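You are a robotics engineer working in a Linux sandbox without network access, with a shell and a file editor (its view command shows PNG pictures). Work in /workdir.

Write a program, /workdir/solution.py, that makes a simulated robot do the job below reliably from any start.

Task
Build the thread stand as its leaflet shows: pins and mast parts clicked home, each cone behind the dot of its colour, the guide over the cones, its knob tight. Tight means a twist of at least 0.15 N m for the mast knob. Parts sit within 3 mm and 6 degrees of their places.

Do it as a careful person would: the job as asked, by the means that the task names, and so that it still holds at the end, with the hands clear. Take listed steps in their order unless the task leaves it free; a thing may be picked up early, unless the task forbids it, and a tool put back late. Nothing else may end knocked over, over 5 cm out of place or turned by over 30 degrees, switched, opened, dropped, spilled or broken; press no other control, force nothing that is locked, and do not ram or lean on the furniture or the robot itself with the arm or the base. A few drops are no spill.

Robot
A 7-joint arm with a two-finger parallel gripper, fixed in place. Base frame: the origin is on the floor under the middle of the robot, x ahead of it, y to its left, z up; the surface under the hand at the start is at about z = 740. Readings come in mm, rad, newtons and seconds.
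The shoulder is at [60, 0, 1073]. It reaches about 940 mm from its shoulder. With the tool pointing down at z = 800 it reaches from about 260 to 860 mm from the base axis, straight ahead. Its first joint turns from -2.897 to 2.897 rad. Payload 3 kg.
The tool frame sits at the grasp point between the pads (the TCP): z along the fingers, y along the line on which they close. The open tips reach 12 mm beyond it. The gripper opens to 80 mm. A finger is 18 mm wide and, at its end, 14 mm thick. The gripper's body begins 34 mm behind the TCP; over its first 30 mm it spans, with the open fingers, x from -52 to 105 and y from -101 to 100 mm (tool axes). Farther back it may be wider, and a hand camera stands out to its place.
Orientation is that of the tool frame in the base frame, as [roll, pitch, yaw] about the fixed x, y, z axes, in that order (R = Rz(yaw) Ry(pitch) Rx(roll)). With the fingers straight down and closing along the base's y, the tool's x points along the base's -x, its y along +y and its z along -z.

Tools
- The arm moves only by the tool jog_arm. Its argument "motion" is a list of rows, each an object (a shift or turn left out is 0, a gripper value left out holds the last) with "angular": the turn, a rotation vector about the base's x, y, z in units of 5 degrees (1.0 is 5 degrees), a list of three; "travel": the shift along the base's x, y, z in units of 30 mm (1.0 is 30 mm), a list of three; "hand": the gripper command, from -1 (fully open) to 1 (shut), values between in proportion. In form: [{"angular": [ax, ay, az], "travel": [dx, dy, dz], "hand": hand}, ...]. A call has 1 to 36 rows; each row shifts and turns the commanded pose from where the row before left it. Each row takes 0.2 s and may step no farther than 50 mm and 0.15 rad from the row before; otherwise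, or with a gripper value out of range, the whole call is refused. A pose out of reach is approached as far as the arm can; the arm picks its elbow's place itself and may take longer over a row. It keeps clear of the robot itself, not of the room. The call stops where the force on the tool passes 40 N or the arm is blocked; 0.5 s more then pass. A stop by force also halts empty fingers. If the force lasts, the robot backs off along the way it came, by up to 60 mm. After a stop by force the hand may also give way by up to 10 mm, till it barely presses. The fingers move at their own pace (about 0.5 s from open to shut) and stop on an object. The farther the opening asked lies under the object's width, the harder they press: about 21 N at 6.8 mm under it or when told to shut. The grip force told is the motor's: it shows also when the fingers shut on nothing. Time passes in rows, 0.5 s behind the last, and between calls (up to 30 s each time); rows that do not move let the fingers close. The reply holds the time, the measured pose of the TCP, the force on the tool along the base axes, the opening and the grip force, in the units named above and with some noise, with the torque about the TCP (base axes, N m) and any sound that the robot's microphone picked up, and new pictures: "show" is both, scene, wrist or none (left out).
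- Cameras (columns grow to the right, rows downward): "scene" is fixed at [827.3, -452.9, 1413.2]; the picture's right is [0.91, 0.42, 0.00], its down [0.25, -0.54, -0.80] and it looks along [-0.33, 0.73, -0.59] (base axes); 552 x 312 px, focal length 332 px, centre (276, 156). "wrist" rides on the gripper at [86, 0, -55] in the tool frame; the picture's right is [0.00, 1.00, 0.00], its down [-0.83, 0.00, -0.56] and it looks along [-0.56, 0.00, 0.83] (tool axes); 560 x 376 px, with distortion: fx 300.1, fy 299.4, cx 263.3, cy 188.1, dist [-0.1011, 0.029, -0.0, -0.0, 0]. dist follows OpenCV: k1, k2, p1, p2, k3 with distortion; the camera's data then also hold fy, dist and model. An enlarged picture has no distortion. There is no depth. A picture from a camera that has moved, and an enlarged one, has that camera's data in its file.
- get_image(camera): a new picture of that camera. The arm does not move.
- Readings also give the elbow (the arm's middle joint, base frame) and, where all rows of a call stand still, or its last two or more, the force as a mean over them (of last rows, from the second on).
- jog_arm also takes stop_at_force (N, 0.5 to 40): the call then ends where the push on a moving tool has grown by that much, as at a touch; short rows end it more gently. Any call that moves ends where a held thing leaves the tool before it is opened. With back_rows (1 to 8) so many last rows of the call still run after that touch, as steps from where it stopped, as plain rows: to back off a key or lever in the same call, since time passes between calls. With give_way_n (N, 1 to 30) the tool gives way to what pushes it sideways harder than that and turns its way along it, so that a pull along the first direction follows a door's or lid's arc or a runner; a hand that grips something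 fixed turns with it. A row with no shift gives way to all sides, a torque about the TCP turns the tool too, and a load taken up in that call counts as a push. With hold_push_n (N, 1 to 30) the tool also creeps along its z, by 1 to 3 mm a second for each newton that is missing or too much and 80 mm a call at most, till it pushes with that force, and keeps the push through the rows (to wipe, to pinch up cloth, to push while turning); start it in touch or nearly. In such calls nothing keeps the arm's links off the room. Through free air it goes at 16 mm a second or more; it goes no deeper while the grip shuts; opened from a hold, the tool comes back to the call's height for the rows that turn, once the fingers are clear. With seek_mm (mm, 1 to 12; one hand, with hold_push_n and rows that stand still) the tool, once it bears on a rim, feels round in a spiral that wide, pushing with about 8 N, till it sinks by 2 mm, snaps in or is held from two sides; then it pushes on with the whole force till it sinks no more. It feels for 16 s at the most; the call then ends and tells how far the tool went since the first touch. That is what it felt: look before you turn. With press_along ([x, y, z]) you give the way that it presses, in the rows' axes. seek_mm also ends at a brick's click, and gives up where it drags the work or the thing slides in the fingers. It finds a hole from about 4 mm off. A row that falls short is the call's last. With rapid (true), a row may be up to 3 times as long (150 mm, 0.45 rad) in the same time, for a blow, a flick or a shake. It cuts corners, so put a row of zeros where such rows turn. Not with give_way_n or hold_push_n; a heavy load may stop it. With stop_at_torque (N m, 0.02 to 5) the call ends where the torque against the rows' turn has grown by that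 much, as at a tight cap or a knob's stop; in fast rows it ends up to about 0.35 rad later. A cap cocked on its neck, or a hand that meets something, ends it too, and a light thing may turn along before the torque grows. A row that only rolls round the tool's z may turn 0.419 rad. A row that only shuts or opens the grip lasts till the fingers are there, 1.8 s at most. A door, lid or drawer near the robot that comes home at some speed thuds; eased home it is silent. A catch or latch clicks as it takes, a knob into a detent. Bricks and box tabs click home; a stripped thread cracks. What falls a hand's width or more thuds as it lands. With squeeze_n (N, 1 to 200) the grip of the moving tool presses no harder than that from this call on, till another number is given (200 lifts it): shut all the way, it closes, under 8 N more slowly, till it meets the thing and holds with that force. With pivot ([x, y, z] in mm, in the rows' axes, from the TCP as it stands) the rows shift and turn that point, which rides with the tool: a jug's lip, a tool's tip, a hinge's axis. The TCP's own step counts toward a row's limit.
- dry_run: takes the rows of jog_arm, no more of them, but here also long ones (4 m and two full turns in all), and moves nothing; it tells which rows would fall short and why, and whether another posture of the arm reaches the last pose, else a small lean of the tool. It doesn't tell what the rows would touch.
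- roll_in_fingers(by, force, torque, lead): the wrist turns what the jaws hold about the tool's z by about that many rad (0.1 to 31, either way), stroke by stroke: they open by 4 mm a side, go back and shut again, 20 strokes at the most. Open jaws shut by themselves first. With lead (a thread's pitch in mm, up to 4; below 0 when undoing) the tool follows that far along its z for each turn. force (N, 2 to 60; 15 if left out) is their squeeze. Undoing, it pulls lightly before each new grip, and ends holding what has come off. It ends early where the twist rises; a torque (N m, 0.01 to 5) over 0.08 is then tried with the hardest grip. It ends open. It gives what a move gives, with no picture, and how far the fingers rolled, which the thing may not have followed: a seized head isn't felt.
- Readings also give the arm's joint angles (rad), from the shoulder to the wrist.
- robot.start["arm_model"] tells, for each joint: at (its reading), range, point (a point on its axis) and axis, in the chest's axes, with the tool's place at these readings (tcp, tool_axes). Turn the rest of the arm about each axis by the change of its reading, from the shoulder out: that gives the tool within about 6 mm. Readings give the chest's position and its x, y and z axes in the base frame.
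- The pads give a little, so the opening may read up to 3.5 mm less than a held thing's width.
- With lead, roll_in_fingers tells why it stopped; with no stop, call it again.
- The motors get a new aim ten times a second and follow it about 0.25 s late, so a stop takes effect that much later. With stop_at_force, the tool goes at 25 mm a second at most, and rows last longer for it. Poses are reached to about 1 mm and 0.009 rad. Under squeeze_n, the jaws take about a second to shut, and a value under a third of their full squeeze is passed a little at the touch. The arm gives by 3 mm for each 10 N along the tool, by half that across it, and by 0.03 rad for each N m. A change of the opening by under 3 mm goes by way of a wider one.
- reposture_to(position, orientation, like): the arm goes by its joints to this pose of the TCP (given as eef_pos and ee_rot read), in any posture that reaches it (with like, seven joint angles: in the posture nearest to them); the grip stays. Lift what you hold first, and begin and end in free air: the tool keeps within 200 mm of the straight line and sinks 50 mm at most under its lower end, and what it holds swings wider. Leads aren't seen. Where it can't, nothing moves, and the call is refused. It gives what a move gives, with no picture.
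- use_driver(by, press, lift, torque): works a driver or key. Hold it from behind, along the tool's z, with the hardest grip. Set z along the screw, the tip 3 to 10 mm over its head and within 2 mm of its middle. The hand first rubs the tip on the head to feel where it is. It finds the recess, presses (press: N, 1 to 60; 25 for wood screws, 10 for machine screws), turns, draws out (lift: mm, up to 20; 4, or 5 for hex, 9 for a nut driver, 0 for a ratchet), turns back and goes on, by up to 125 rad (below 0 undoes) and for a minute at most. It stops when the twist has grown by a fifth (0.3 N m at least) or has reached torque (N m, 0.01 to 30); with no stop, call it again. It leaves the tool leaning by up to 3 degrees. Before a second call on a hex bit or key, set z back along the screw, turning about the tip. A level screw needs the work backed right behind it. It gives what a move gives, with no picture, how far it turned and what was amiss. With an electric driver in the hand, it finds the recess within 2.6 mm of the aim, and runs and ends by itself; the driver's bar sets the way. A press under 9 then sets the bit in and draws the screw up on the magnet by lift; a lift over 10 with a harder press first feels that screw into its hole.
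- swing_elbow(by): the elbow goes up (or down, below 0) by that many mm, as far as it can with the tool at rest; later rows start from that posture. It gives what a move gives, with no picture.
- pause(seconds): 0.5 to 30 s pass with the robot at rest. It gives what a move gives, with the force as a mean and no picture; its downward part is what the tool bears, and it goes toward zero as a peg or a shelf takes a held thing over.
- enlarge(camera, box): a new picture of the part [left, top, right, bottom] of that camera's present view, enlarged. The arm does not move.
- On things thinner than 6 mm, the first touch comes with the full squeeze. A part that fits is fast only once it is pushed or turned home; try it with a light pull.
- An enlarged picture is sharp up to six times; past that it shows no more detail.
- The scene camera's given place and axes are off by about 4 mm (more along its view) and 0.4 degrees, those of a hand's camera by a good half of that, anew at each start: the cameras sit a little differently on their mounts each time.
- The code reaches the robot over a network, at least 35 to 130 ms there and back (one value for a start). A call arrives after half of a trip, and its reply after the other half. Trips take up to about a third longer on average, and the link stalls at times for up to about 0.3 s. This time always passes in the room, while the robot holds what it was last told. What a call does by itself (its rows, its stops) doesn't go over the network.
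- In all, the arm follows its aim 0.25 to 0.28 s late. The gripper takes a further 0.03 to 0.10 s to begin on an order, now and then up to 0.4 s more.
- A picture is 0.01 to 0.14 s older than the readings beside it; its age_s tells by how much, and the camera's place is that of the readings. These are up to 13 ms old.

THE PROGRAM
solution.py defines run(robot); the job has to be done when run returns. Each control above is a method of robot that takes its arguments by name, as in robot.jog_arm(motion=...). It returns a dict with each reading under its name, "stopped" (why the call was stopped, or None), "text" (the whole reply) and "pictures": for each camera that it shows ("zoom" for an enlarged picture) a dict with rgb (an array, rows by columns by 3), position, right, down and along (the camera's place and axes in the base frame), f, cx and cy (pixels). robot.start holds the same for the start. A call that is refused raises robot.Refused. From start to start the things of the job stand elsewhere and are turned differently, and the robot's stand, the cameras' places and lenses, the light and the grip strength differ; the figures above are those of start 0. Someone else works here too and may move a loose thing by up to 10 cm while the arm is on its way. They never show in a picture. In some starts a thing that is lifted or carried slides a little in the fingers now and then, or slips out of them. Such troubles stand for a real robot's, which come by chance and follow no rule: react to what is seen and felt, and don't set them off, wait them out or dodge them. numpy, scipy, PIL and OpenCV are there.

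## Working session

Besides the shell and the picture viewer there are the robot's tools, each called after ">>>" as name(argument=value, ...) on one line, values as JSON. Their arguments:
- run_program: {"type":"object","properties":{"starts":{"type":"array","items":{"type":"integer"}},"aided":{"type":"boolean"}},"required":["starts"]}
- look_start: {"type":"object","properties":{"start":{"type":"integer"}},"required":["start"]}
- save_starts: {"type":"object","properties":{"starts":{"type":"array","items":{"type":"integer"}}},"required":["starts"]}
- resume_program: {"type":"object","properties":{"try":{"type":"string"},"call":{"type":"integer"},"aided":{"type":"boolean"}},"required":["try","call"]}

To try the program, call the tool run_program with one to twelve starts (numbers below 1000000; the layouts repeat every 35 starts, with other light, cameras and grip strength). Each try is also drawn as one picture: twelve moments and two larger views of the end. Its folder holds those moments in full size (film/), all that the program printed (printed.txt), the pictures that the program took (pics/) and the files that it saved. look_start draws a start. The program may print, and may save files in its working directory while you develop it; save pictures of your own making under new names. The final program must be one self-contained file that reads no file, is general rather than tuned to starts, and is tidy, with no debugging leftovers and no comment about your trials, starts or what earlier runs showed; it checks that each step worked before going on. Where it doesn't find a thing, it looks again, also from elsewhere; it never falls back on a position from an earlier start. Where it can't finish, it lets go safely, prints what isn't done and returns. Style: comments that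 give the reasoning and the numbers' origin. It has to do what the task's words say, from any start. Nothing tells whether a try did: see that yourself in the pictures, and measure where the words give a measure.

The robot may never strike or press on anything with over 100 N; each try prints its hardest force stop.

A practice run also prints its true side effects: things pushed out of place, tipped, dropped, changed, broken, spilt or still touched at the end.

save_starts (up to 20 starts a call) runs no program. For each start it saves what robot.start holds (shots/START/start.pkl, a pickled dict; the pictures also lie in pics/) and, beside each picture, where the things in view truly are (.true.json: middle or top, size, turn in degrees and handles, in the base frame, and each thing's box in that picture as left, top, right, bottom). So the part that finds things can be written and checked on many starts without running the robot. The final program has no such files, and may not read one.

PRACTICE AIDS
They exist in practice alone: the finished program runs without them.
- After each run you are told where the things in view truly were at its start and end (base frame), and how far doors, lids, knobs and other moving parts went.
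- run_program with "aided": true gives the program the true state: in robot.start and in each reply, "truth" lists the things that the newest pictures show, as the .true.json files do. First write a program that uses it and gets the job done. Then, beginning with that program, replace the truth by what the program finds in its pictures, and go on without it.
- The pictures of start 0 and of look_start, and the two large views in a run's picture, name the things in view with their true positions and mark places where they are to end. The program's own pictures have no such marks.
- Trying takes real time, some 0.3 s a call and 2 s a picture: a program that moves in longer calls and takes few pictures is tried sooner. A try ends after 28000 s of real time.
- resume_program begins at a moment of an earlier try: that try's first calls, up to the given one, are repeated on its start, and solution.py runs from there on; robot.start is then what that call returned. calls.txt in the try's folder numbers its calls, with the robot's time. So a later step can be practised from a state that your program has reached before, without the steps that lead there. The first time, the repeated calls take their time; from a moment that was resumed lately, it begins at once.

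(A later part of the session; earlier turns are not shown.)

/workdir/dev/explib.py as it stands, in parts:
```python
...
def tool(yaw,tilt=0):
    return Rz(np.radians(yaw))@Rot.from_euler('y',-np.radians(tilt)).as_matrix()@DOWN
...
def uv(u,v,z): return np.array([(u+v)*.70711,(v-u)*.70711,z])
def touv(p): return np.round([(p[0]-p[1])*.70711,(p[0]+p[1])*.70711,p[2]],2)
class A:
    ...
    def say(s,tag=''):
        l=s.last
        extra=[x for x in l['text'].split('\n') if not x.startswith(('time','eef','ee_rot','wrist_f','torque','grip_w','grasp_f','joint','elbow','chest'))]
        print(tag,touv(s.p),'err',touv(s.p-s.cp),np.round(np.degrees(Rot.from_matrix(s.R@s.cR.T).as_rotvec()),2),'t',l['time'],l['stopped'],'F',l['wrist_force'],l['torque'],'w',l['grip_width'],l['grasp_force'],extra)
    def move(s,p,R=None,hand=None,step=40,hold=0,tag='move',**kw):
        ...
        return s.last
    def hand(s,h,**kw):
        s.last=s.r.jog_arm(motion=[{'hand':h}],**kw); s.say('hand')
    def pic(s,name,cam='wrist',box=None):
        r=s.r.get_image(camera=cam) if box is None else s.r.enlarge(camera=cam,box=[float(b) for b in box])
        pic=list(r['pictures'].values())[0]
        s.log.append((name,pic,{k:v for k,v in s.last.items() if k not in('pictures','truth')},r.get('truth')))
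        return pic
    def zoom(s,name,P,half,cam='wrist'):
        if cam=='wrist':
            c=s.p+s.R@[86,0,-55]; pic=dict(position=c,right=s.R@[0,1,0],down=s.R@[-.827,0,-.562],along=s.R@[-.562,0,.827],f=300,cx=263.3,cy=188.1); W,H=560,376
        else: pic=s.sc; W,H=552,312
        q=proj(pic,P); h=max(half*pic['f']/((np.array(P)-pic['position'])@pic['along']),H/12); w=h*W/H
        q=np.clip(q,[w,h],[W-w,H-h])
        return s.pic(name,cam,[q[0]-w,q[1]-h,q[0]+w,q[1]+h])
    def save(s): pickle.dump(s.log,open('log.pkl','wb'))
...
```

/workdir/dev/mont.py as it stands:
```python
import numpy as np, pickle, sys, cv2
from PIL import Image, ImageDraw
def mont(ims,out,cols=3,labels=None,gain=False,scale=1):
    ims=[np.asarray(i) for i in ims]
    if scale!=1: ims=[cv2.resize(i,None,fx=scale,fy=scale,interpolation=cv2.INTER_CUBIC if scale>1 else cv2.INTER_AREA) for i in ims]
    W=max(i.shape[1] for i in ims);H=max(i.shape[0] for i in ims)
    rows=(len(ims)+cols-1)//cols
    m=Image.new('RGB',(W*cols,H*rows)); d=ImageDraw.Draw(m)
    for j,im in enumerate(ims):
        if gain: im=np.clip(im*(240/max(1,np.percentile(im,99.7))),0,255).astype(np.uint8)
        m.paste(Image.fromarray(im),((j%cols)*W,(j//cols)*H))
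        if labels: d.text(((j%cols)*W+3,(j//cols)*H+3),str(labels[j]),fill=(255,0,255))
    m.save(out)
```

>>> run_program(starts=[1], aided=true)

```text
start 1: the program ran to its end; ended at 133 s after 131 calls; force stops 0; side effects: none; picture: runs/005_start1/film.png
truly, at the start (base frame, mm): cone holder middle [633.0, 60.0, 766.0], turned -55.0 degrees; yellow thread cone middle [342.0, 424.0, 786.0], turned -45.0 degrees; spool cap middle [493.0, 466.0, 752.0], turned 96.0 degrees; cone holder middle [767.0, -60.0, 764.0], turned -65.0 degrees; green thread cone middle [339.0, 548.0, 786.0], turned -45.0 degrees; spool cap middle [245.0, 405.0, 755.0], turned 10.0 degrees; cone holder middle [546.0, 24.0, 766.0], turned -160.0 degrees; red thread cone middle [402.0, 484.0, 786.0], turned -45.0 degrees; spool cap middle [448.0, 683.0, 746.0], turned -115.0 degrees; cone holder middle [625.0, -89.0, 766.0], turned -81.0 degrees; blue thread cone middle [254.0, 487.0, 786.0], turned -54.0 degrees; spool cap middle [152.0, 474.0, 753.0], turned 70.0 degrees; thread guide middle [423.0, 151.0, 756.0], turned 169.0 degrees; spool pin middle [719.0, 186.0, 810.0], turned -45.0 degrees; spool pin middle [754.0, 151.0, 810.0], turned -45.0 degrees; spool pin middle [790.0, 115.0, 810.0], turned -45.0 degrees
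truly, at the end (base frame, mm): cone holder middle [633.0, 60.0, 766.0], turned -55.0 degrees; spool cap middle [493.0, 466.0, 752.0], turned 96.0 degrees; cone holder middle [767.0, -60.0, 764.0], turned -65.0 degrees; green thread cone middle [339.0, 548.0, 786.0], turned -45.0 degrees; cone holder middle [546.0, 24.0, 766.0], turned -160.0 degrees; red thread cone middle [402.0, 484.0, 786.0], turned -45.0 degrees; spool cap middle [448.0, 683.0, 746.0], turned -115.0 degrees; cone holder middle [625.0, -89.0, 766.0], turned -81.0 degrees; thread guide middle [423.0, 151.0, 756.0], turned 169.0 degrees; spool pin middle [719.0, 186.0, 810.0], turned -45.0 degrees; spool pin middle [754.0, 151.0, 810.0], turned -45.0 degrees; spool pin middle [790.0, 115.0, 810.0], turned -45.0 degrees; spool pin middle [825.0, 80.0, 810.0], turned -45.0 degrees; black mast middle [701.0, 112.0, 819.0], turned -45.0 degrees; mast extension middle [751.0, 62.0, 806.0], turned -45.0 degrees; brown parts board middle [494.0, 244.0, 755.0], turned -45.0 degrees
force: [0.23, 0.01, -0.47]']
move [173.1  386.22 929.2 ] err [-1.9  -7.21 -0.8 ] [ 0.71 -2.36 -3.59] t 113.6 None F [0.4, 0.1, -0.8] [0.0, 0.02, 0.0] w 80.0 0.0 []
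move [174.02 327.32 928.2 ] err [-0.98 -7.27 -1.8 ] [ 2.37 -0.1  -3.48] t 115.8 None F [-0.4, 0.2, 0.1] [-0.01, -0.04, -0.01] w 80.0 0.0 []
move [174.94 327.82 843.8 ] err [-0.06 -6.78  1.51] [ 2.25 -0.14 -3.57] t 117.4 None F [0.9, -0.2, -0.1] [0.0, 0.02, 0.0] w 80.0 0.0 ['mean force: [0.04, -0.01, -0.3]']
move [173.6 326.9 930.9] err [-1.41 -7.7   0.9 ] [ 2.36 -0.26 -3.56] t 119.1 None F [-0.2, 0.3, 0.4] [0.01, 0.03, 0.01] w 80.0 0.1 []
move [159.45 342.31 930.3 ] err [-0.69 -7.29  0.3 ] [ 0.9  -1.94 -4.04] t 121.3 None F [0.1, -0.8, -0.9] [-0.02, 0.01, 0.03] w 80.0 0.0 []
move [158.46 343.02 845.2 ] err [-1.68 -6.58  1.01] [ 1.02 -1.96 -3.74] t 123.0 None F [0.2, 0.8, 0.1] [0.01, -0.02, 0.02] w 80.0 0.1 ['mean force: [0.29, 0.38, -0.27]']
move [158.04 344.15 895.2 ] err [-2.1  -5.45  1.01] [ 1.02 -1.96 -3.74] t 124.5 None F [0.1, 0.4, 0.0] [-0.02, 0.0, -0.05] w 80.0 0.1 []
[0.3, 0, 0] [159.31 344.01 894.3 ] err [-1.04 -5.8   0.11] [ 1.02 -1.96 -3.74] t 125.3 None F [0.1, 0.5, 0.3] [0.04, 0.02, -0.02] w 80.0 0.1 []
[0.3, 0, 0] [160.09 343.23 894.4 ] err [-0.48 -6.79  0.21] [ 1.02 -1.96 -3.74] t 126.2 None F [-0.3, 0.4, -0.1] [-0.01, 0.0, 0.02] w 80.0 0.1 []
[0.3, 0, 0] [160.02 343.3  894.3 ] err [-0.76 -6.93  0.11] [ 1.02 -1.96 -3.74] t 127.0 None F [1.1, -0.3, 0.1] [-0.02, -0.01, 0.02] w 80.0 0.2 []
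[-0.5, 0, 0] [160.94 342.52 894.5 ] err [ 0.51 -7.36  0.31] [ 1.02 -1.96 -3.74] t 127.8 None F [0.6, 0.2, 0.3] [0.03, 0.02, 0.0] w 80.0 0.1 []
[-0.5, 0, 0] [159.45 341.6  893.2 ] err [-0.62 -7.92 -0.99] [ 1.02 -1.96 -3.74] t 128.7 None F [-0.8, 0.8, 0.7] [0.0, -0.01, -0.03] w 80.0 0.1 []
[0, 0.5, 0] [159.45 341.75 893.3 ] err [-0.26 -8.13 -0.89] [ 1.02 -1.96 -3.74] t 129.5 None F [0.3, -0.2, 0.4] [0.0, -0.03, -0.01] w 80.0 0.1 []
[0, 0.5, 0] [158.82 342.67 894.4 ] err [-0.55 -7.57  0.21] [ 0.9  -1.94 -3.75] t 130.3 None F [-0.7, 0.4, 0.5] [-0.02, -0.02, -0.05] w 80.0 0.1 []
[0, -1, 0] [159.67 341.53 893.5 ] err [-0.41 -7.99 -0.69] [ 1.01 -1.96 -3.85] t 131.2 None F [0.8, -1.2, 0.6] [0.03, 0.02, -0.05] w 80.0 0.0 []
[0, 0, 0.5] [160.23 342.38 894.5 ] err [ 0.16 -7.14 -0.19] [ 1.02 -1.96 -3.74] t 132.0 None F [0.5, 0.6, -1.1] [0.02, 0.01, 0.02] w 80.0 0.1 []
[0, 0, -1] [160.37 340.83 893.6 ] err [ 0.3  -8.7  -0.09] [ 1.02 -1.96 -3.74] t 132.9 None F [1.2, -0.4, -0.1] [0.0, 0.05, 0.01] w 80.0 0.1 []
```

```bash
cd /workdir; cut -c1-110 runs/005_start1/printed.txt | head -62 | awk 'NR%2==0'; python3 - <<'EOF'
import sys; sys.path.insert(0,'dev')
from mont import *
L=pickle.load(open('runs/005_start1/log.pkl','rb'))
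seen={}
for l in L:
    for t in l[3] or []:
        seen[t['name']]={k:v for k,v in t.items() if k not in('name','box')}
for k,v in seen.items(): print(k,v)
idx=[1,3,7,9,13,15,19,21,25,27,29,33,37,39,43]
mont([L[i][1]['rgb'] for i in idx],'pics/a.png',4,labels=idx,gain=True,scale=.8)
EOF
```

```text
move [ 29.27 499.5  930.1 ] err [-0.73  1.07  0.1 ] [0.07 0.18 0.08] t 3.1 None F [-0.3, 0.0, -0.6] [-0.02, -0
move [ 30.19 498.87 929.7 ] err [ 0.19  0.43 -0.3 ] [0.11 0.14 0.03] t 6.4 None F [-0.5, 0.2, 0.7] [0.0, -0.02
move [ 30.97 438.13 840.5 ] err [ 0.97 -1.47  0.21] [ 0.12  0.16 -0.18] t 9.9 None F [-0.1, -0.6, -0.1] [-0.01
move [ 44.69 454.81 929.9 ] err [-0.17  0.21 -0.1 ] [-0.02  0.03  0.02] t 13.7 None F [0.6, 0.1, 0.3] [0.03, 0
move [ 44.41 457.08 930.8 ] err [-0.45  2.48  0.8 ] [ 0.   -0.09 -0.22] t 16.9 None F [-0.5, 0.7, -1.1] [0.03,
move [-112.36  492.93  833.2 ] err [ 0.64 -0.51 -1.17] [-0.11 -0.    0.06] t 21.1 None F [0.7, 0.1, -0.3] [0.0
move [-112.08  433.53  930.1 ] err [ 0.92 -1.07  0.1 ] [0.2  0.08 0.16] t 24.5 None F [0.0, 0.3, 0.0] [-0.05, 
move [-111.44  435.72  931.1 ] err [1.56 1.13 1.1 ] [-0.12  0.17  0.07] t 27.6 None F [-0.3, -0.1, -0.4] [-0.0
move [-98.08 450.64 838.7 ] err [ 0.06  1.04 -0.49] [ 0.11 -0.02  0.01] t 31.5 None F [0.4, -0.5, -0.3] [-0.03
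move [367.13 435.01 931.4 ] err [-1.87  0.32  1.4 ] [0.11 0.14 0.08] t 36.3 None F [-0.7, -0.5, -0.5] [0.01, -
move [366.85 434.73 930.4 ] err [-2.15  0.04  0.4 ] [ 0.12 -0.01 -0.26] t 39.2 None F [-1.5, -0.3, -0.7] [0.03
move [370.6  364.09 863.9 ] err [1.59 0.64 1.47] [-0.04  0.08  0.07] t 42.6 None F [0.4, -0.4, 0.2] [0.02, 0.0
move [342.59 385.73 928.7 ] err [-1.02  0.5  -1.3 ] [-0.09  0.03 -0.3 ] t 46.2 None F [-0.6, -0.4, -1.0] [0.03
move [344.08 385.94 927.8 ] err [ 0.47  0.71 -2.2 ] [-0.09  0.03 -0.07] t 49.2 None F [-0.2, 0.3, 0.8] [-0.02,
move [-59.96 572.05 926.  ] err [-1.96  1.85  0.87] [ 0.01  0.04 -0.01] t 53.5 None F [0.6, 0.7, 0.2] [0.0, -0
move [-61.02 473.41 930.  ] err [-3.02 -0.76  0.  ] [ 0.04 -0.08  0.18] t 56.5 None F [-0.6, 0.1, 0.3] [-0.01,
move [-61.52 473.34 928.6 ] err [-3.52 -0.84 -1.4 ] [-0.08  0.04  0.29] t 58.8 None F [0.4, -0.1, -0.5] [-0.01
move [-13.08 508.91 916.4 ] err [-1.53 -0.57  0.25] [-0.2   0.06 -0.09] t 62.5 None F [0.3, 0.4, 0.7] [0.01, 0
move [483.31 601.54 948.1 ] err [-3.69 -5.15 -1.19] [ 0.17 -0.28 -0.06] t 68.3 None F [0.4, -0.1, -0.6] [0.02,
move [482.89 601.82 948.4 ] err [-4.12 -4.87 -0.89] [ 0.17 -0.28 -0.06] t 71.0 None F [0.0, 0.1, 0.0] [-0.02, 
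move [482.89 535.21 946.9 ] err [-4.12 -0.24  0.47] [-0.32  0.37 -0.1 ] t 74.2 None F [-0.1, 0.6, -0.7] [0.0, 
move [460.19 557.49 948.4 ] err [-1.43  0.26 -1.11] [0.11 0.11 0.12] t 77.6 None F [-0.2, -0.2, 0.1] [0.04, 0.
move [459.83 557.56 948.3 ] err [-1.78  0.33 -1.21] [0.1  0.05 0.29] t 80.0 None F [-0.3, -0.7, 0.4] [0.0, 0.0
move [415.43 608.47 955.3 ] err [-1.58  0.03  0.93] [-0.01  0.26 -0.2 ] t 83.7 None F [-0.3, -0.7, -0.2] [0.0,
move [416.49 549.57 956.7 ] err [-0.52 -0.03 -0.59] [-0.45  0.16  0.15] t 86.7 None F [-0.9, 0.3, -0.1] [-0.02
move [416.49 549.14 956.5 ] err [-0.52 -0.45 -0.79] [-0.41  0.28  0.17] t 89.1 None F [0.3, -0.6, 0.0] [0.01, 
move [401.   564.63 958.9 ] err [-1.14  0.03 -0.29] [0.09 0.29 0.11] t 92.6 None F [-0.6, 0.0, 1.4] [0.01, -0.
move [374.84 664.61 959.6 ] err [-2.16 -7.08 -1.69] [ 0.48 -2.19 -3.5 ] t 96.3 None F [-0.1, 0.7, -0.2] [0.04,
move [374.77 664.4  959.5 ] err [-2.24 -7.29 -1.79] [ 0.48 -2.19 -3.62] t 98.7 None F [0.5, -0.2, 0.5] [-0.01,
move [376.68 593.19 957.2 ] err [-0.33 -7.26 -1.23] [ 2.44 -0.42 -3.4 ] t 102.2 None F [-0.2, -0.5, 0.2] [0.02
move [351.93 613.56 960.4 ] err [ 0.31 -8.67 -1.11] [ 0.74 -2.19 -3.64] t 105.6 None F [0.3, -0.3, -0.5] [-0.0
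cone holder {'centre': [625.0, -89.0, 766.0], 'size': [50.0, 48.0, 34.0], 'yaw': -81.0, 'tilt': 0, 'foot_top_z': [749.0, 783.0]}
yellow thread cone {'centre': [342.0, 424.0, 786.0], 'size': [46.0, 46.0, 75.0], 'yaw': -45.0, 'tilt': 0, 'foot_top_z': [749.0, 824.0]}
spool cap {'centre': [152.0, 474.0, 753.0], 'size': [32.0, 30.0, 12.0], 'yaw': 70.0, 'tilt': 31, 'foot_top_z': [737.0, 769.0]}
green thread cone {'centre': [339.0, 548.0, 786.0], 'size': [46.0, 46.0, 75.0], 'yaw': -45.0, 'tilt': 0, 'foot_top_z': [749.0, 824.0]}
red thread cone {'centre': [402.0, 484.0, 786.0], 'size': [46.0, 46.0, 75.0], 'yaw': -45.0, 'tilt': 0, 'foot_top_z': [749.0, 824.0]}
blue thread cone {'centre': [254.0, 487.0, 786.0], 'size': [46.0, 46.0, 75.0], 'yaw': -54.0, 'tilt': 0, 'foot_top_z': [749.0, 824.0]}
thread guide {'centre': [423.0, 151.0, 756.0], 'size': [224.0, 73.0, 14.0], 'yaw': 169.0, 'tilt': 0, 'foot_top_z': [749.0, 763.0]}
spool pin {'centre': [790.0, 115.0, 810.0], 'size': [9.0, 9.0, 123.0], 'yaw': -45.0, 'tilt': 0, 'foot_top_z': [749.0, 872.0]}
```

View /workdir/pics/a.png

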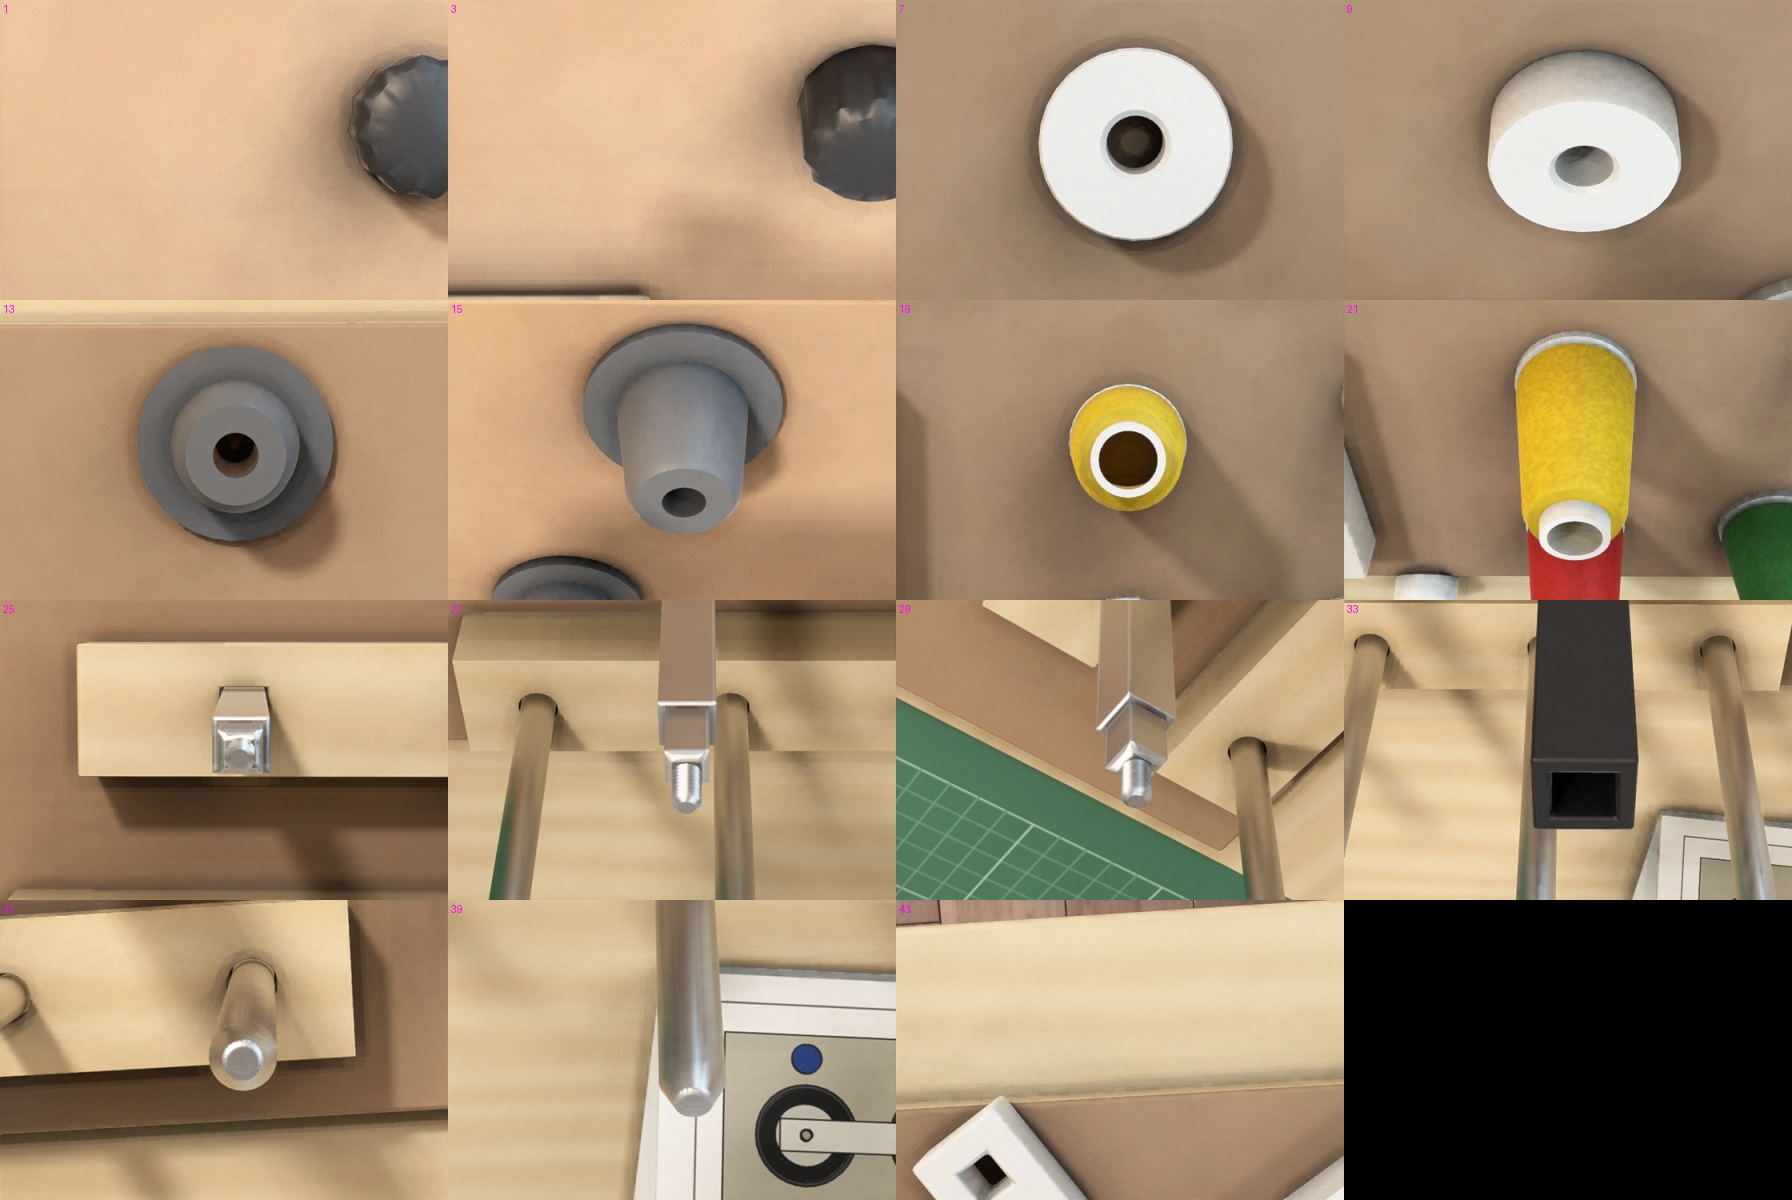

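```bash
cd /workdir; cat dev/explib.py > solution.py; cat >> solution.py <<'EOF'
def run(robot):
    a=A(robot); a.sc=robot.start['pictures']['scene']
    R=tool(45)
    a.move(uv(250,500,950),R,hand=0.25,hold=2)
    for i in range(5): a.move(a.cp+[0,0,-.01],tag='tiny')
    for i in range(5): a.move(a.cp+[0,0,-3],tag='z3')
    for i in range(3): a.move(a.cp+[0,0,-3],tag='z3f',stop_at_force=5)
    for i in range(3): a.move(a.cp+[0,0,3],tag='z3slow',step=.5)
    a.move(uv(377,640,920),R); a.pic('pre'); a.move(uv(377,640,860),stop_at_force=8); a.pic('open')
    a.hand(1); a.pic('shut')
    a.move(uv(377,640,910),step=15); a.pic('lift'); a.zoom('liftz',a.p+[0,0,-40],70)
    a.zoom('sc',a.p+[0,0,-40],90,'scene')
    a.move(uv(276.5,564.7,910)); a.move(uv(276.5,564.7,888),hold=2); a.pic('over'); a.zoom('overz',uv(276.5,564.7,772),20)
    a.move(uv(276.5,564.7,872),stop_at_force=4,step=2); a.zoom('inz',uv(276.5,564.7,772),20)
    for i in range(10):
        r=a.move(a.cp+[0,0,-2],stop_at_force=30,step=1,hold=2)
        if r['stopped']: break
    a.zoom('inz',uv(276.5,564.7,772),20); a.pic('in')
    a.hand(.25); a.move(a.cp+[0,0,60]); r=robot.jog_arm(motion=[{}],show='both'); print([t for t in r['truth'] if 'pin' in t['name'] or 'base' in t['name'] or 'knob' in t['name'] or 'mast' in t['name'] or 'board' in t['name']])
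    a.save()
EOF
```

```text
(no output)
```

>>> run_program(starts=[1], aided=true)

```text
start 1: the program ran to its end; ended at 50 s after 48 calls; force stops 0; side effects: none; picture: runs/006_start1/film.png
truly, at the start (base frame, mm): cone holder middle [633.0, 60.0, 766.0], turned -55.0 degrees; yellow thread cone middle [342.0, 424.0, 786.0], turned -45.0 degrees; spool cap middle [493.0, 466.0, 752.0], turned 96.0 degrees; cone holder middle [767.0, -60.0, 764.0], turned -65.0 degrees; green thread cone middle [339.0, 548.0, 786.0], turned -45.0 degrees; spool cap middle [245.0, 405.0, 755.0], turned 10.0 degrees; cone holder middle [546.0, 24.0, 766.0], turned -160.0 degrees; red thread cone middle [402.0, 484.0, 786.0], turned -45.0 degrees; spool cap middle [448.0, 683.0, 746.0], turned -115.0 degrees; cone holder middle [625.0, -89.0, 766.0], turned -81.0 degrees; blue thread cone middle [254.0, 487.0, 786.0], turned -54.0 degrees; spool cap middle [152.0, 474.0, 753.0], turned 70.0 degrees; thread guide middle [423.0, 151.0, 756.0], turned 169.0 degrees; spool pin middle [719.0, 186.0, 810.0], turned -45.0 degrees; spool pin middle [754.0, 151.0, 810.0], turned -45.0 degrees; spool pin middle [790.0, 115.0, 810.0], turned -45.0 degrees
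truly, at the end (base frame, mm): cone holder middle [633.0, 60.0, 766.0], turned -55.0 degrees; yellow thread cone middle [342.0, 424.0, 786.0], turned -45.0 degrees; spool cap middle [493.0, 467.0, 752.0], turned 96.0 degrees; cone holder middle [767.0, -60.0, 764.0], turned -65.0 degrees; green thread cone middle [339.0, 548.0, 786.0], turned -45.0 degrees; spool cap middle [245.0, 405.0, 755.0], turned 10.0 degrees; cone holder middle [546.0, 24.0, 766.0], turned -160.0 degrees; red thread cone middle [402.0, 484.0, 786.0], turned -45.0 degrees; cone holder middle [625.0, -89.0, 766.0], turned -81.0 degrees; blue thread cone middle [254.0, 487.0, 786.0], turned -54.0 degrees; spool cap middle [152.0, 474.0, 753.0], turned 70.0 degrees; thread guide middle [423.0, 151.0, 756.0], turned 169.0 degrees; spool pin middle [552.0, 149.0, 771.0], turned -166.0 degrees; spool pin middle [754.0, 151.0, 810.0], turned -45.0 degrees; spool pin middle [790.0, 115.0, 810.0], turned -45.0 degrees; spool pin middle [825.0, 80.0, 810.0], turned -45.0 degrees
.  ] t 33.1 None F [0.4, 1.2, 4.1] [0.01, -0.08, 0.0] w 8.3 25.8 ['mean force: [1.0, -0.01, 3.83]']
move [277.05 565.83 885.9 ] err [-0.64 -0.78  4.  ] [ 0.03 -0.21 -0.  ] t 34.6 None F [0.6, 0.4, 10.1] [-0.02, -0.01, 0.04] w 8.3 25.5 ['mean force: [-0.9, -0.59, 9.17]']
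move [277.19 566.4  885.9 ] err [-0.49 -0.21  6.  ] [ 0.03 -0.21 -0.  ] t 36.0 None F [-1.3, -1.6, 14.0] [-0.12, 0.06, 0.0] w 8.3 26.0 ['mean force: [-0.91, -0.8, 13.45]']
move [277.75 566.68 885.7 ] err [0.07 0.07 7.8 ] [ 0.24 -0.41 -0.  ] t 37.5 None F [-0.6, 0.1, 16.6] [-0.01, 0.03, 0.01] w 8.3 25.9 ['mean force: [-0.81, -0.23, 16.81]']
move [277.75 566.82 885.7 ] err [0.07 0.21 9.8 ] [ 0.24 -0.41 -0.  ] t 39.0 None F [-1.2, -0.1, 19.2] [-0.03, 0.03, 0.0] w 8.3 26.3 ['mean force: [-0.81, -0.49, 19.06]']
move [277.89 567.95 885.8 ] err [ 0.21  1.34 11.9 ] [ 0.32 -0.49 -0.  ] t 40.4 None F [0.0, -0.2, 20.4] [0.0, 0.06, -0.04] w 8.3 25.9 ['mean force: [-0.74, -0.37, 20.47]']
move [277.61 568.23 885.7 ] err [-0.07  1.63 13.8 ] [ 0.48 -0.74 -0.  ] t 41.9 None F [-0.3, 0.3, 23.9] [0.01, 0.0, 0.03] w 8.3 25.8 ['mean force: [-0.52, 0.33, 23.68]']
move [278.04 568.38 883.3 ] err [ 0.35  1.77 13.4 ] [ 0.48 -0.74 -0.  ] t 43.3 None F [-1.2, 1.0, 23.3] [0.06, -0.01, -0.03] w 8.3 26.1 ['mean force: [-0.42, 0.85, 23.43]']
move [277.61 567.81 880.6 ] err [-0.07  1.2  12.7 ] [ 0.4  -0.82 -0.  ] t 44.8 None F [0.0, 0.2, 22.4] [0.02, 0.0, -0.04] w 8.3 25.8 ['mean force: [0.03, 0.67, 22.58]']
move [277.89 568.09 879.  ] err [ 0.21  1.48 13.1 ] [ 0.48 -0.74 -0.  ] t 46.3 None F [-0.1, 0.7, 24.9] [0.05, 0.01, 0.0] w 8.3 26.4 ['mean force: [-0.75, 0.12, 24.77]']
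hand [277.82 568.02 879.  ] err [ 0.14  1.41 13.1 ] [ 0.48 -0.74 -0.  ] t 48.5 None F [0.1, 0.1, 0.1] [-0.01, 0.05, 0.02] w 29.7 0.0 ['mean force: [-0.09, -0.18, 0.28]']
move [276.55 564.06 927.5 ] err [-1.13 -2.55  1.6 ] [-0.01 -0.09  0.11] t 49.5 None F [-0.6, -1.5, -0.7] [0.0, 0.01, -0.01] w 29.7 0.0 []
[{'name': 'spool pin', 'centre': [552.0, 149.0, 771.0], 'size': [9.0, 9.0, 123.0], 'yaw': -166.0, 'tilt': 108, 'foot_top_z': [747.0, 796.0]}, {'name': 'spool pin', 'centre': [754.0, 151.0, 810.0], 'size': [9.0, 9.0, 123.0], 'yaw': -45.0, 'tilt': 0, 'foot_top_z': [749.0, 872.0]}, {'name': 'spool pin', 'centre': [790.0, 115.0, 810.0], 'size': [9.0, 9.0, 123.0], 'yaw': -45.0, 'tilt': 0, 'foot_top_z': [749.0, 872.0]}, {'name': 'spool pin', 'centre': [825.0, 80.0, 810.0], 'size': [9.0, 9.0, 123.0], 'yaw': -45.0, 'tilt': 0, 'foot_top_z': [749.0, 872.0]}]
```

```bash
cd /workdir; d=$(ls -d runs/*|tail -1); head -26 $d/printed.txt | cut -c1-200; python3 - $d <<'EOF'
import sys; sys.path.insert(0,'dev')
from mont import *
L=pickle.load(open(sys.argv[1]+'/log.pkl','rb'))
idx=[1,2,3,4,5,6,7,8,9]
mont([L[i][1]['rgb'] for i in idx],'pics/a.png',3,labels=[L[i][0] for i in idx],gain=True,scale=.9)
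EOF
```

```text
move [250.74 499.93 948.3 ] err [ 0.74 -0.08 -1.7 ] [-0.02  0.15 -0.1 ] t 2.4 None F [0.0, -0.3, 0.3] [-0.03, -0.04, -0.04] w 30.5 0.0 ['mean force: [0.12, -0.53, -0.17]']
tiny [250.53 500.   948.4 ] err [ 0.53 -0.01 -1.59] [ 0.06  0.06 -0.1 ] t 3.2 None F [-0.6, -0.5, -0.2] [0.01, 0.02, 0.02] w 30.5 0.0 ['mean force: [-0.07, -0.01, -0.03]']
tiny [250.53 500.   948.3 ] err [ 0.53 -0.01 -1.68] [-0.02  0.15 -0.1 ] t 4.1 None F [1.0, 0.1, 0.2] [-0.01, -0.01, -0.03] w 30.5 0.1 ['mean force: [-0.24, -0.05, -0.12]']
tiny [250.53 500.   948.3 ] err [ 0.53 -0.01 -1.67] [-0.02  0.15 -0.1 ] t 4.9 None F [-1.1, 1.1, -0.3] [0.03, -0.01, 0.0] w 30.5 0.1 ['mean force: [0.2, 0.01, -0.48]']
tiny [250.53 500.   948.3 ] err [ 0.53 -0.01 -1.66] [-0.02  0.15 -0.1 ] t 5.8 None F [-0.8, 0.3, 0.4] [0.0, -0.01, 0.01] w 30.5 0.1 ['mean force: [-0.27, -0.24, 0.31]']
tiny [250.53 500.   948.3 ] err [ 0.53 -0.01 -1.65] [-0.02  0.15 -0.1 ] t 6.6 None F [-0.2, -0.2, -0.3] [-0.05, -0.02, -0.04] w 30.5 0.1 ['mean force: [-0.13, 0.2, 0.11]']
z3 [250.46 500.07 947.1 ] err [0.46 0.06 0.15] [-0.02  0.15 -0.1 ] t 7.5 None F [0.3, -0.3, 0.3] [0.0, -0.01, -0.01] w 30.5 0.0 []
z3 [250.32 499.5  943.7 ] err [ 0.31 -0.5  -0.25] [-0.02  0.15  0.01] t 8.3 None F [-0.1, -0.6, -0.1] [-0.01, 0.03, 0.0] w 30.5 0.1 []
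z3 [250.46 499.79 939.9 ] err [ 0.46 -0.22 -1.05] [-0.02  0.15  0.01] t 9.2 None F [0.1, -0.7, -0.1] [0.02, 0.05, -0.02] w 30.5 0.1 []
z3 [249.54 500.42 937.8 ] err [-0.46  0.42 -0.15] [-0.02  0.15  0.01] t 10.0 None F [-0.2, -0.1, 0.5] [-0.01, -0.02, -0.02] w 30.5 0.0 []
z3 [250.6  499.64 935.6 ] err [ 0.6  -0.36  0.65] [-0.02  0.15  0.01] t 10.9 None F [0.1, 0.2, 0.8] [0.0, 0.02, 0.0] w 30.5 0.0 []
z3f [249.89 500.63 931.9 ] err [-0.11  0.63 -0.05] [-0.02  0.15 -0.1 ] t 11.8 None F [-0.1, 0.5, 0.6] [0.0, -0.01, -0.01] w 30.5 0.1 []
z3f [249.11 500.14 929.5 ] err [-0.89  0.13  0.55] [0.06 0.06 0.01] t 12.6 None F [0.1, 0.7, 0.7] [-0.02, 0.05, -0.03] w 30.5 0.1 []
z3f [250.39 499.01 926.3 ] err [ 0.39 -1.    0.35] [-0.02  0.15 -0.1 ] t 13.4 None F [0.9, 0.2, 0.2] [0.0, 0.01, -0.03] w 30.5 0.0 []
z3slow [249.68 499.71 928.8 ] err [-0.32 -0.29 -0.15] [0.06 0.06 0.01] t 15.3 None F [0.3, -0.1, 0.0] [-0.02, 0.0, 0.03] w 30.5 0.0 []
z3slow [248.83 500.56 932.2 ] err [-1.17  0.56  0.25] [-0.02  0.15  0.01] t 17.2 None F [-0.2, 0.3, 0.3] [-0.01, -0.01, 0.01] w 30.5 0.0 []
z3slow [248.83 500.7  935.4 ] err [-1.17  0.7   0.45] [-0.02  0.15 -0.1 ] t 19.0 None F [0.1, 0.5, 0.1] [0.04, 0.0, 0.01] w 30.5 0.0 []
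move [377.88 638.38 919.1 ] err [ 0.88 -1.63 -0.9 ] [0.02 0.27 0.01] t 20.7 None F [0.1, 0.1, 0.5] [-0.02, -0.05, 0.0] w 30.5 0.1 []
move [376.47 638.66 862.1 ] err [-0.54 -1.34  2.1 ] [-0.02  0.15 -0.1 ] t 23.9 None F [-0.5, 0.1, -1.0] [0.01, -0.01, 0.0] w 30.5 0.0 []
hand [376.47 638.8  862.2 ] err [-0.54 -1.2   2.2 ] [-0.02  0.15 -0.1 ] t 25.1 None F [-0.2, -0.4, 0.1] [-0.02, -0.01, -0.01] w 8.3 25.7 ['mean force: [-0.01, -0.13, 0.13]']
move [377.03 639.23 909.4 ] err [ 0.03 -0.78 -0.6 ] [-0.02  0.15  0.01] t 26.7 None F [-0.7, 0.7, -1.3] [0.02, 0.0, 0.01] w 8.3 25.8 []
move [277.19 567.53 909.7 ] err [ 0.68  2.82 -0.3 ] [ 0.06  0.06 -0.1 ] t 28.5 None F [-0.6, 0.6, -1.4] [0.05, 0.01, -0.02] w 8.3 26.1 []
move [276.9  567.39 888.1 ] err [0.4  2.68 0.1 ] [ 0.02  0.11 -0.1 ] t 29.8 None F [-0.2, 0.3, -0.7] [0.01, 0.0, 0.02] w 8.3 26.3 ['mean force: [0.18, -0.05, -0.81]']
move [277.68 566.61 885.9 ] err [ 1.18  1.9  13.9 ] [ 0.02  0.11 -0.1 ] t 31.5 stopped in row 4: the force on the tool changed by as much as was asked; the commanded pose now lies on the row's line, a
move [277.12 565.76 885.9 ] err [-0.57 -0.85  2.  ] [ 0.11 -0.29 -0.  ] t 33.1 None F [0.4, 1.2, 4.1] [0.01, -0.08, 0.0] w 8.3 25.8 ['mean force: [1.0, -0.01, 3.83]']
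move [277.05 565.83 885.9 ] err [-0.64 -0.78  4.  ] [ 0.03 -0.21 -0.  ] t 34.6 None F [0.6, 0.4, 10.1] [-0.02, -0.01, 0.04] w 8.3 25.5 ['mean force: [-0.9, -0.59, 9.17]']
```

View /workdir/pics/a.png

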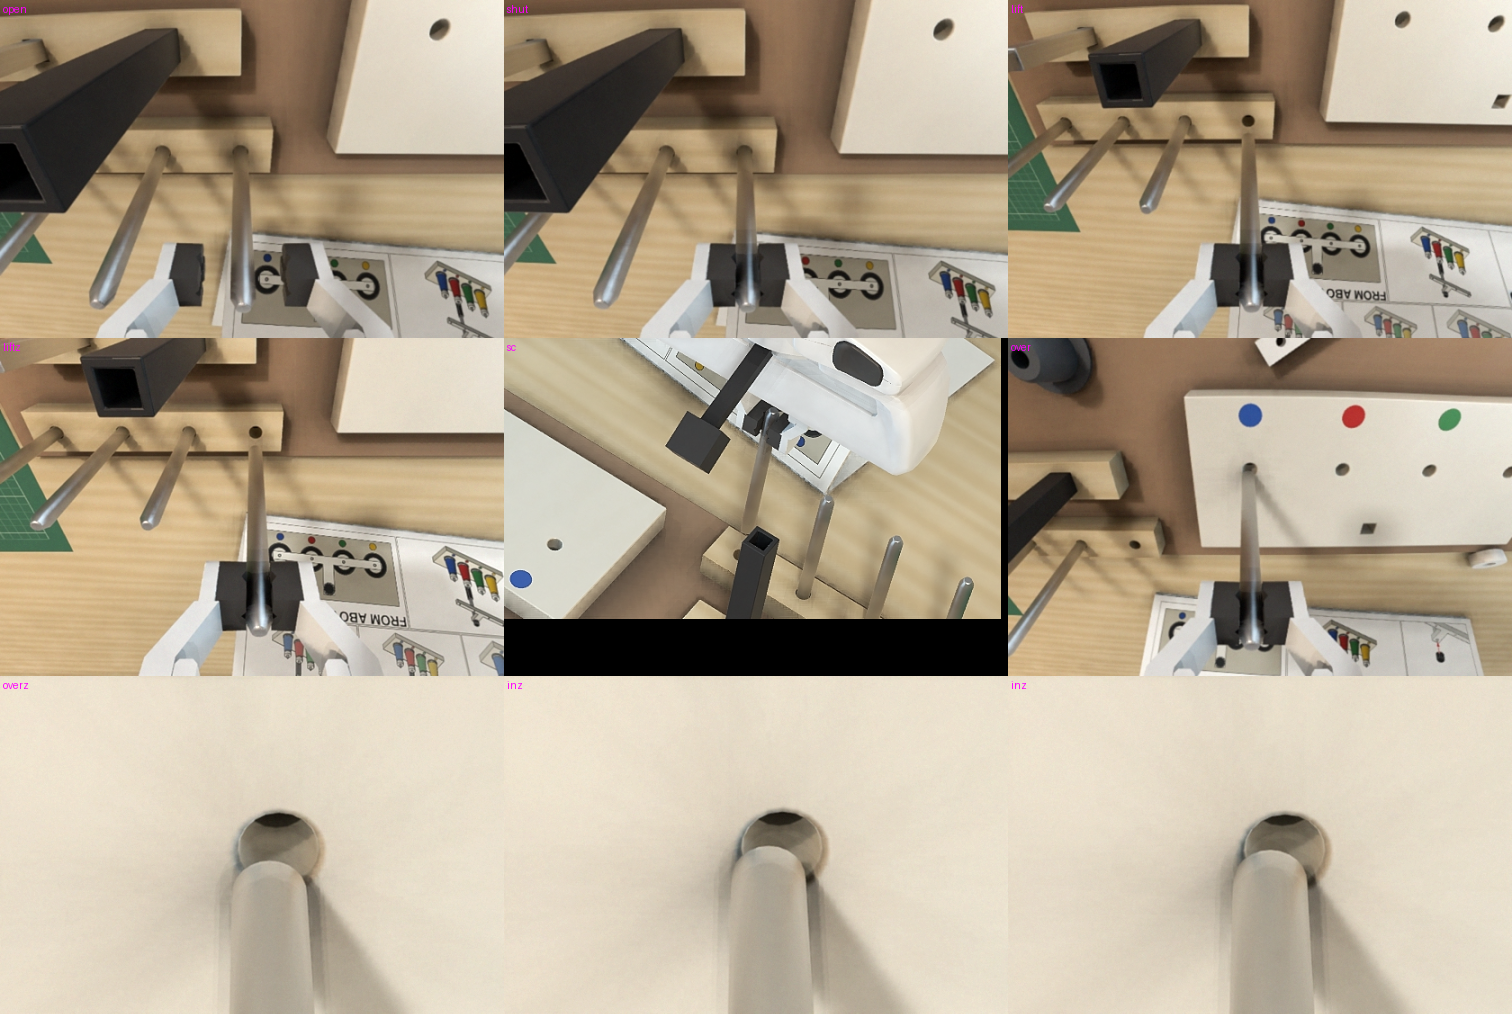

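```bash
cd /workdir; python3 - <<'EOF'
s=open('dev/explib.py').read()
s=s.replace("""    def hand(s""","""    def go(s,p,R=None,tol=.5,n=6,quiet=True,**kw):
        R=s.cR if R is None else R
        errs=[]
        for i in range(n):
            d=np.array(p)-s.p; w=Rot.from_matrix(R@s.R.T).as_rotvec()
            errs.append((round(float(np.linalg.norm(d)),1),round(float(np.degrees(np.linalg.norm(w))),2)))
            if np.linalg.norm(d)<tol*1.5 and np.linalg.norm(d[:2])<tol and np.linalg.norm(w)<.004: break
            k=max(1,int(np.ceil(max(np.linalg.norm(d)/kw.get('step',40),np.linalg.norm(w)/0.13))))
            row={'travel':list(d/k/30),'angular':list(np.degrees(w)/k/5)}
            if 'hand' in kw: row['hand']=kw['hand']
            s.last=s.r.jog_arm(motion=[row]*k)
        s.cp=s.p; s.cR=R
        if not quiet: print('go',touv(p),errs)
    def call(s,tag,motion,**kw):
        s.last=s.r.jog_arm(motion=motion,**kw); s.say(tag); s.cp=s.p
        return s.last
    def down(s,d,f,step=2,**kw):
        n=int(np.ceil(abs(d)/step)); return s.call('down',[{'travel':[0,0,-d/n/30]}]*n,stop_at_force=f,**kw)
    def tr(s,*keys):
        r=s.r.jog_arm(motion=[{}],show='both')
        for t in r['truth']:
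            if any(k in t['name'] for k in keys): print('   T',t['name'],touv(t['centre']),t['size'],t['yaw'],t['tilt'],t['foot_top_z'],{k:v for k,v in t.items() if k not in('name','centre','size','yaw','tilt','foot_top_z','box')})
    def hand(s""",1)
s=s.replace("print(tag,touv(s.p),'err',touv(s.p-s.cp),np.round(np.degrees(Rot.from_matrix(s.R@s.cR.T).as_rotvec()),2),'t',l['time'],l['stopped'],","print(tag,touv(s.p),(l['stopped'] or '')[:30],")
open('dev/explib.py','w').write(s)
EOF
cat dev/explib.py > solution.py; cat >> solution.py <<'EOF'
def run(robot):
    a=A(robot); a.sc=robot.start['pictures']['scene']
    R=tool(45)
    for k,(pu,hu,off,tilt) in enumerate(((377,276.5,0,0),(427,210.4,2.5,0),(477,144.3,0,0),(527,78.1,0,20))):
        R=tool(45,tilt) if tilt==0 else tool(225-.01,-tilt)
        if tilt: a.go(uv(300,550,1000),tool(135))
        a.go(uv(pu,640,1000),R,hand=0.25,tol=3,quiet=False); a.go(uv(pu,640+off,900),R,tol=2); a.go(uv(pu,640+off,860),R,quiet=False)
        a.hand(1); a.go(uv(pu,640+off,900),tol=2,step=15); a.go(uv(pu,640+off,1000),tol=3)
        a.go(uv(hu,564.7,1000),tol=3); a.zoom('sc',a.p+[0,0,-40],90,'scene'); a.go(uv(hu,564.7,886),quiet=False); a.pic('over'); a.zoom('overz',uv(hu,564.7,772),20)
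        if k==0: a.zoom('fing',a.p,20)
        a.down(16,4)
        if k%2: 
            a.call('seek',[{}]*10,hold_push_n=15,seek_mm=4,press_along=[0,0,-1])
        for i in range(3):
            r=a.down(8,20,step=1)
            if r['stopped']: break
        a.zoom('inz',uv(hu,564.7,772),20)
        a.hand(.25); a.go(a.p+[0,0,100],tol=3); a.tr('pin','base')
    a.save()
EOF
```

```text
(no output)
```

>>> run_program(starts=[1], aided=true)

```text
start 1: the program ran to its end; ended at 222 s after 196 calls; force stops 0; side effects: none; picture: runs/007_start1/film.png
truly, at the start (base frame, mm): cone holder middle [633.0, 60.0, 766.0], turned -55.0 degrees; yellow thread cone middle [342.0, 424.0, 786.0], turned -45.0 degrees; spool cap middle [493.0, 466.0, 752.0], turned 96.0 degrees; cone holder middle [767.0, -60.0, 764.0], turned -65.0 degrees; green thread cone middle [339.0, 548.0, 786.0], turned -45.0 degrees; spool cap middle [245.0, 405.0, 755.0], turned 10.0 degrees; cone holder middle [546.0, 24.0, 766.0], turned -160.0 degrees; red thread cone middle [402.0, 484.0, 786.0], turned -45.0 degrees; spool cap middle [448.0, 683.0, 746.0], turned -115.0 degrees; cone holder middle [625.0, -89.0, 766.0], turned -81.0 degrees; blue thread cone middle [254.0, 487.0, 786.0], turned -54.0 degrees; spool cap middle [152.0, 474.0, 753.0], turned 70.0 degrees; thread guide middle [423.0, 151.0, 756.0], turned 169.0 degrees; spool pin middle [719.0, 186.0, 810.0], turned -45.0 degrees; spool pin middle [754.0, 151.0, 810.0], turned -45.0 degrees; spool pin middle [790.0, 115.0, 810.0], turned -45.0 degrees
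truly, at the end (base frame, mm): cone holder middle [633.0, 60.0, 766.0], turned -55.0 degrees; yellow thread cone middle [342.0, 424.0, 786.0], turned -45.0 degrees; spool cap middle [494.0, 467.0, 752.0], turned 96.0 degrees; cone holder middle [768.0, -60.0, 764.0], turned -64.0 degrees; green thread cone middle [339.0, 548.0, 786.0], turned -45.0 degrees; spool cap middle [245.0, 405.0, 755.0], turned 10.0 degrees; cone holder middle [546.0, 24.0, 766.0], turned -160.0 degrees; red thread cone middle [402.0, 484.0, 786.0], turned -45.0 degrees; cone holder middle [625.0, -89.0, 766.0], turned -81.0 degrees; blue thread cone middle [254.0, 487.0, 786.0], turned -54.0 degrees; spool cap middle [151.0, 474.0, 753.0], turned 70.0 degrees; thread guide middle [423.0, 151.0, 756.0], turned 169.0 degrees; spool pin middle [595.0, 204.0, 817.0], turned -45.0 degrees; spool pin middle [592.0, 296.0, 777.0], turned -45.0 degrees; spool pin middle [502.0, 298.0, 817.0], turned -45.0 degrees; spool pin middle [455.0, 346.0, 817.0], turned -45.0 degrees
2.9] [0.04, -0.03, 0.02] w 8.7 25.9 ["stopped in row 8: the force on the tool changed by as much as was asked; the commanded pose now lies on the row's line, as far along as the tool got"]
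down [144.89 564.34 870.7 ]  F [-0.2, 0.2, 6.3] [0.0, 0.07, -0.01] w 8.7 26.2 []
down [145.31 565.62 865.4 ]  F [-2.2, -0.2, 14.3] [-0.05, 0.19, 0.03] w 8.7 26.4 ['heard: snap']
down [145.24 567.81 862.4 ]  F [-1.0, -0.2, 22.2] [0.03, 0.11, 0.02] w 8.7 26.0 []
hand [144.75 567.17 862.5 ]  F [-0.3, 0.0, 0.5] [0.0, 0.02, 0.04] w 29.6 0.0 ['mean force: [0.02, -0.11, 0.2]']
   T spool pin [276.48 564.98 817.  ] [9.0, 9.0, 123.0] -45.0 0 [755.0, 878.0] {}
   T spool pin [209.3  627.91 777.  ] [9.0, 9.0, 123.0] -45.0 90 [772.0, 783.0] {}
   T spool pin [144.25 565.69 817.  ] [9.0, 9.0, 123.0] -45.0 1 [755.0, 878.0] {}
go [ 527.    640.01 1000.  ] [(244.5, 91.7), (2.7, 0.22)]
go [527.   640.01 860.  ] [(39.3, 0.36), (1.1, 0.6), (1.0, 0.27), (1.2, 0.32), (0.2, 0.37), (0.2, 0.48)]
hand [526.66 640.36 859.7 ]  F [-0.2, 0.8, 1.0] [0.0, 0.01, 0.01] w 8.7 26.1 ['mean force: [-0.09, 0.26, -0.07]']
go [ 78.1  564.71 886.  ] [(114.4, 0.11), (3.6, 0.49), (2.4, 0.48), (1.5, 0.32), (1.0, 0.49), (0.6, 0.34)]
down [ 77.92 566.4  876.5 ] stopped in row 7: the force on F [0.9, -0.8, -0.5] [-0.04, -0.05, 0.02] w 8.7 26.5 ["stopped in row 7: the force on the tool changed by as much as was asked; the commanded pose now lies on the row's line, as far along as the tool got"]
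seek [ 76.86 566.75 865.7 ] stopped in row 10: it sank and F [1.3, -0.2, 0.4] [0.06, -0.07, 0.01] w 8.7 25.9 ['mean force: [-0.07, -1.03, 5.38]', 'the tool went since the first touch: [-0.3, 0.3, -5.4]', 'heard: snap', 'stopped in row 10: it sank and bears again, or is held from two sides; the commanded pose is now the measured one']
down [ 76.51 567.1  865.7 ] stopped in row 8: the force on F [-0.9, -0.5, 0.8] [-0.03, 0.12, 0.02] w 8.7 25.9 ["stopped in row 8: the force on the tool changed by as much as was asked; the commanded pose now lies on the row's line, as far along as the tool got"]
hand [ 77.36 566.54 865.7 ]  F [0.0, 0.3, -0.4] [0.01, 0.01, 0.02] w 29.6 0.0 ['mean force: [0.07, -0.27, -0.43]']
   T spool pin [276.48 564.98 817.  ] [9.0, 9.0, 123.0] -45.0 0 [755.0, 878.0] {}
   T spool pin [209.3  627.91 777.  ] [9.0, 9.0, 123.0] -45.0 90 [772.0, 783.0] {}
   T spool pin [144.25 565.69 817.  ] [9.0, 9.0, 123.0] -45.0 1 [755.0, 878.0] {}
   T spool pin [ 77.07 566.4  817.  ] [9.0, 9.0, 123.0] -45.0 1 [755.0, 878.0] {}
```

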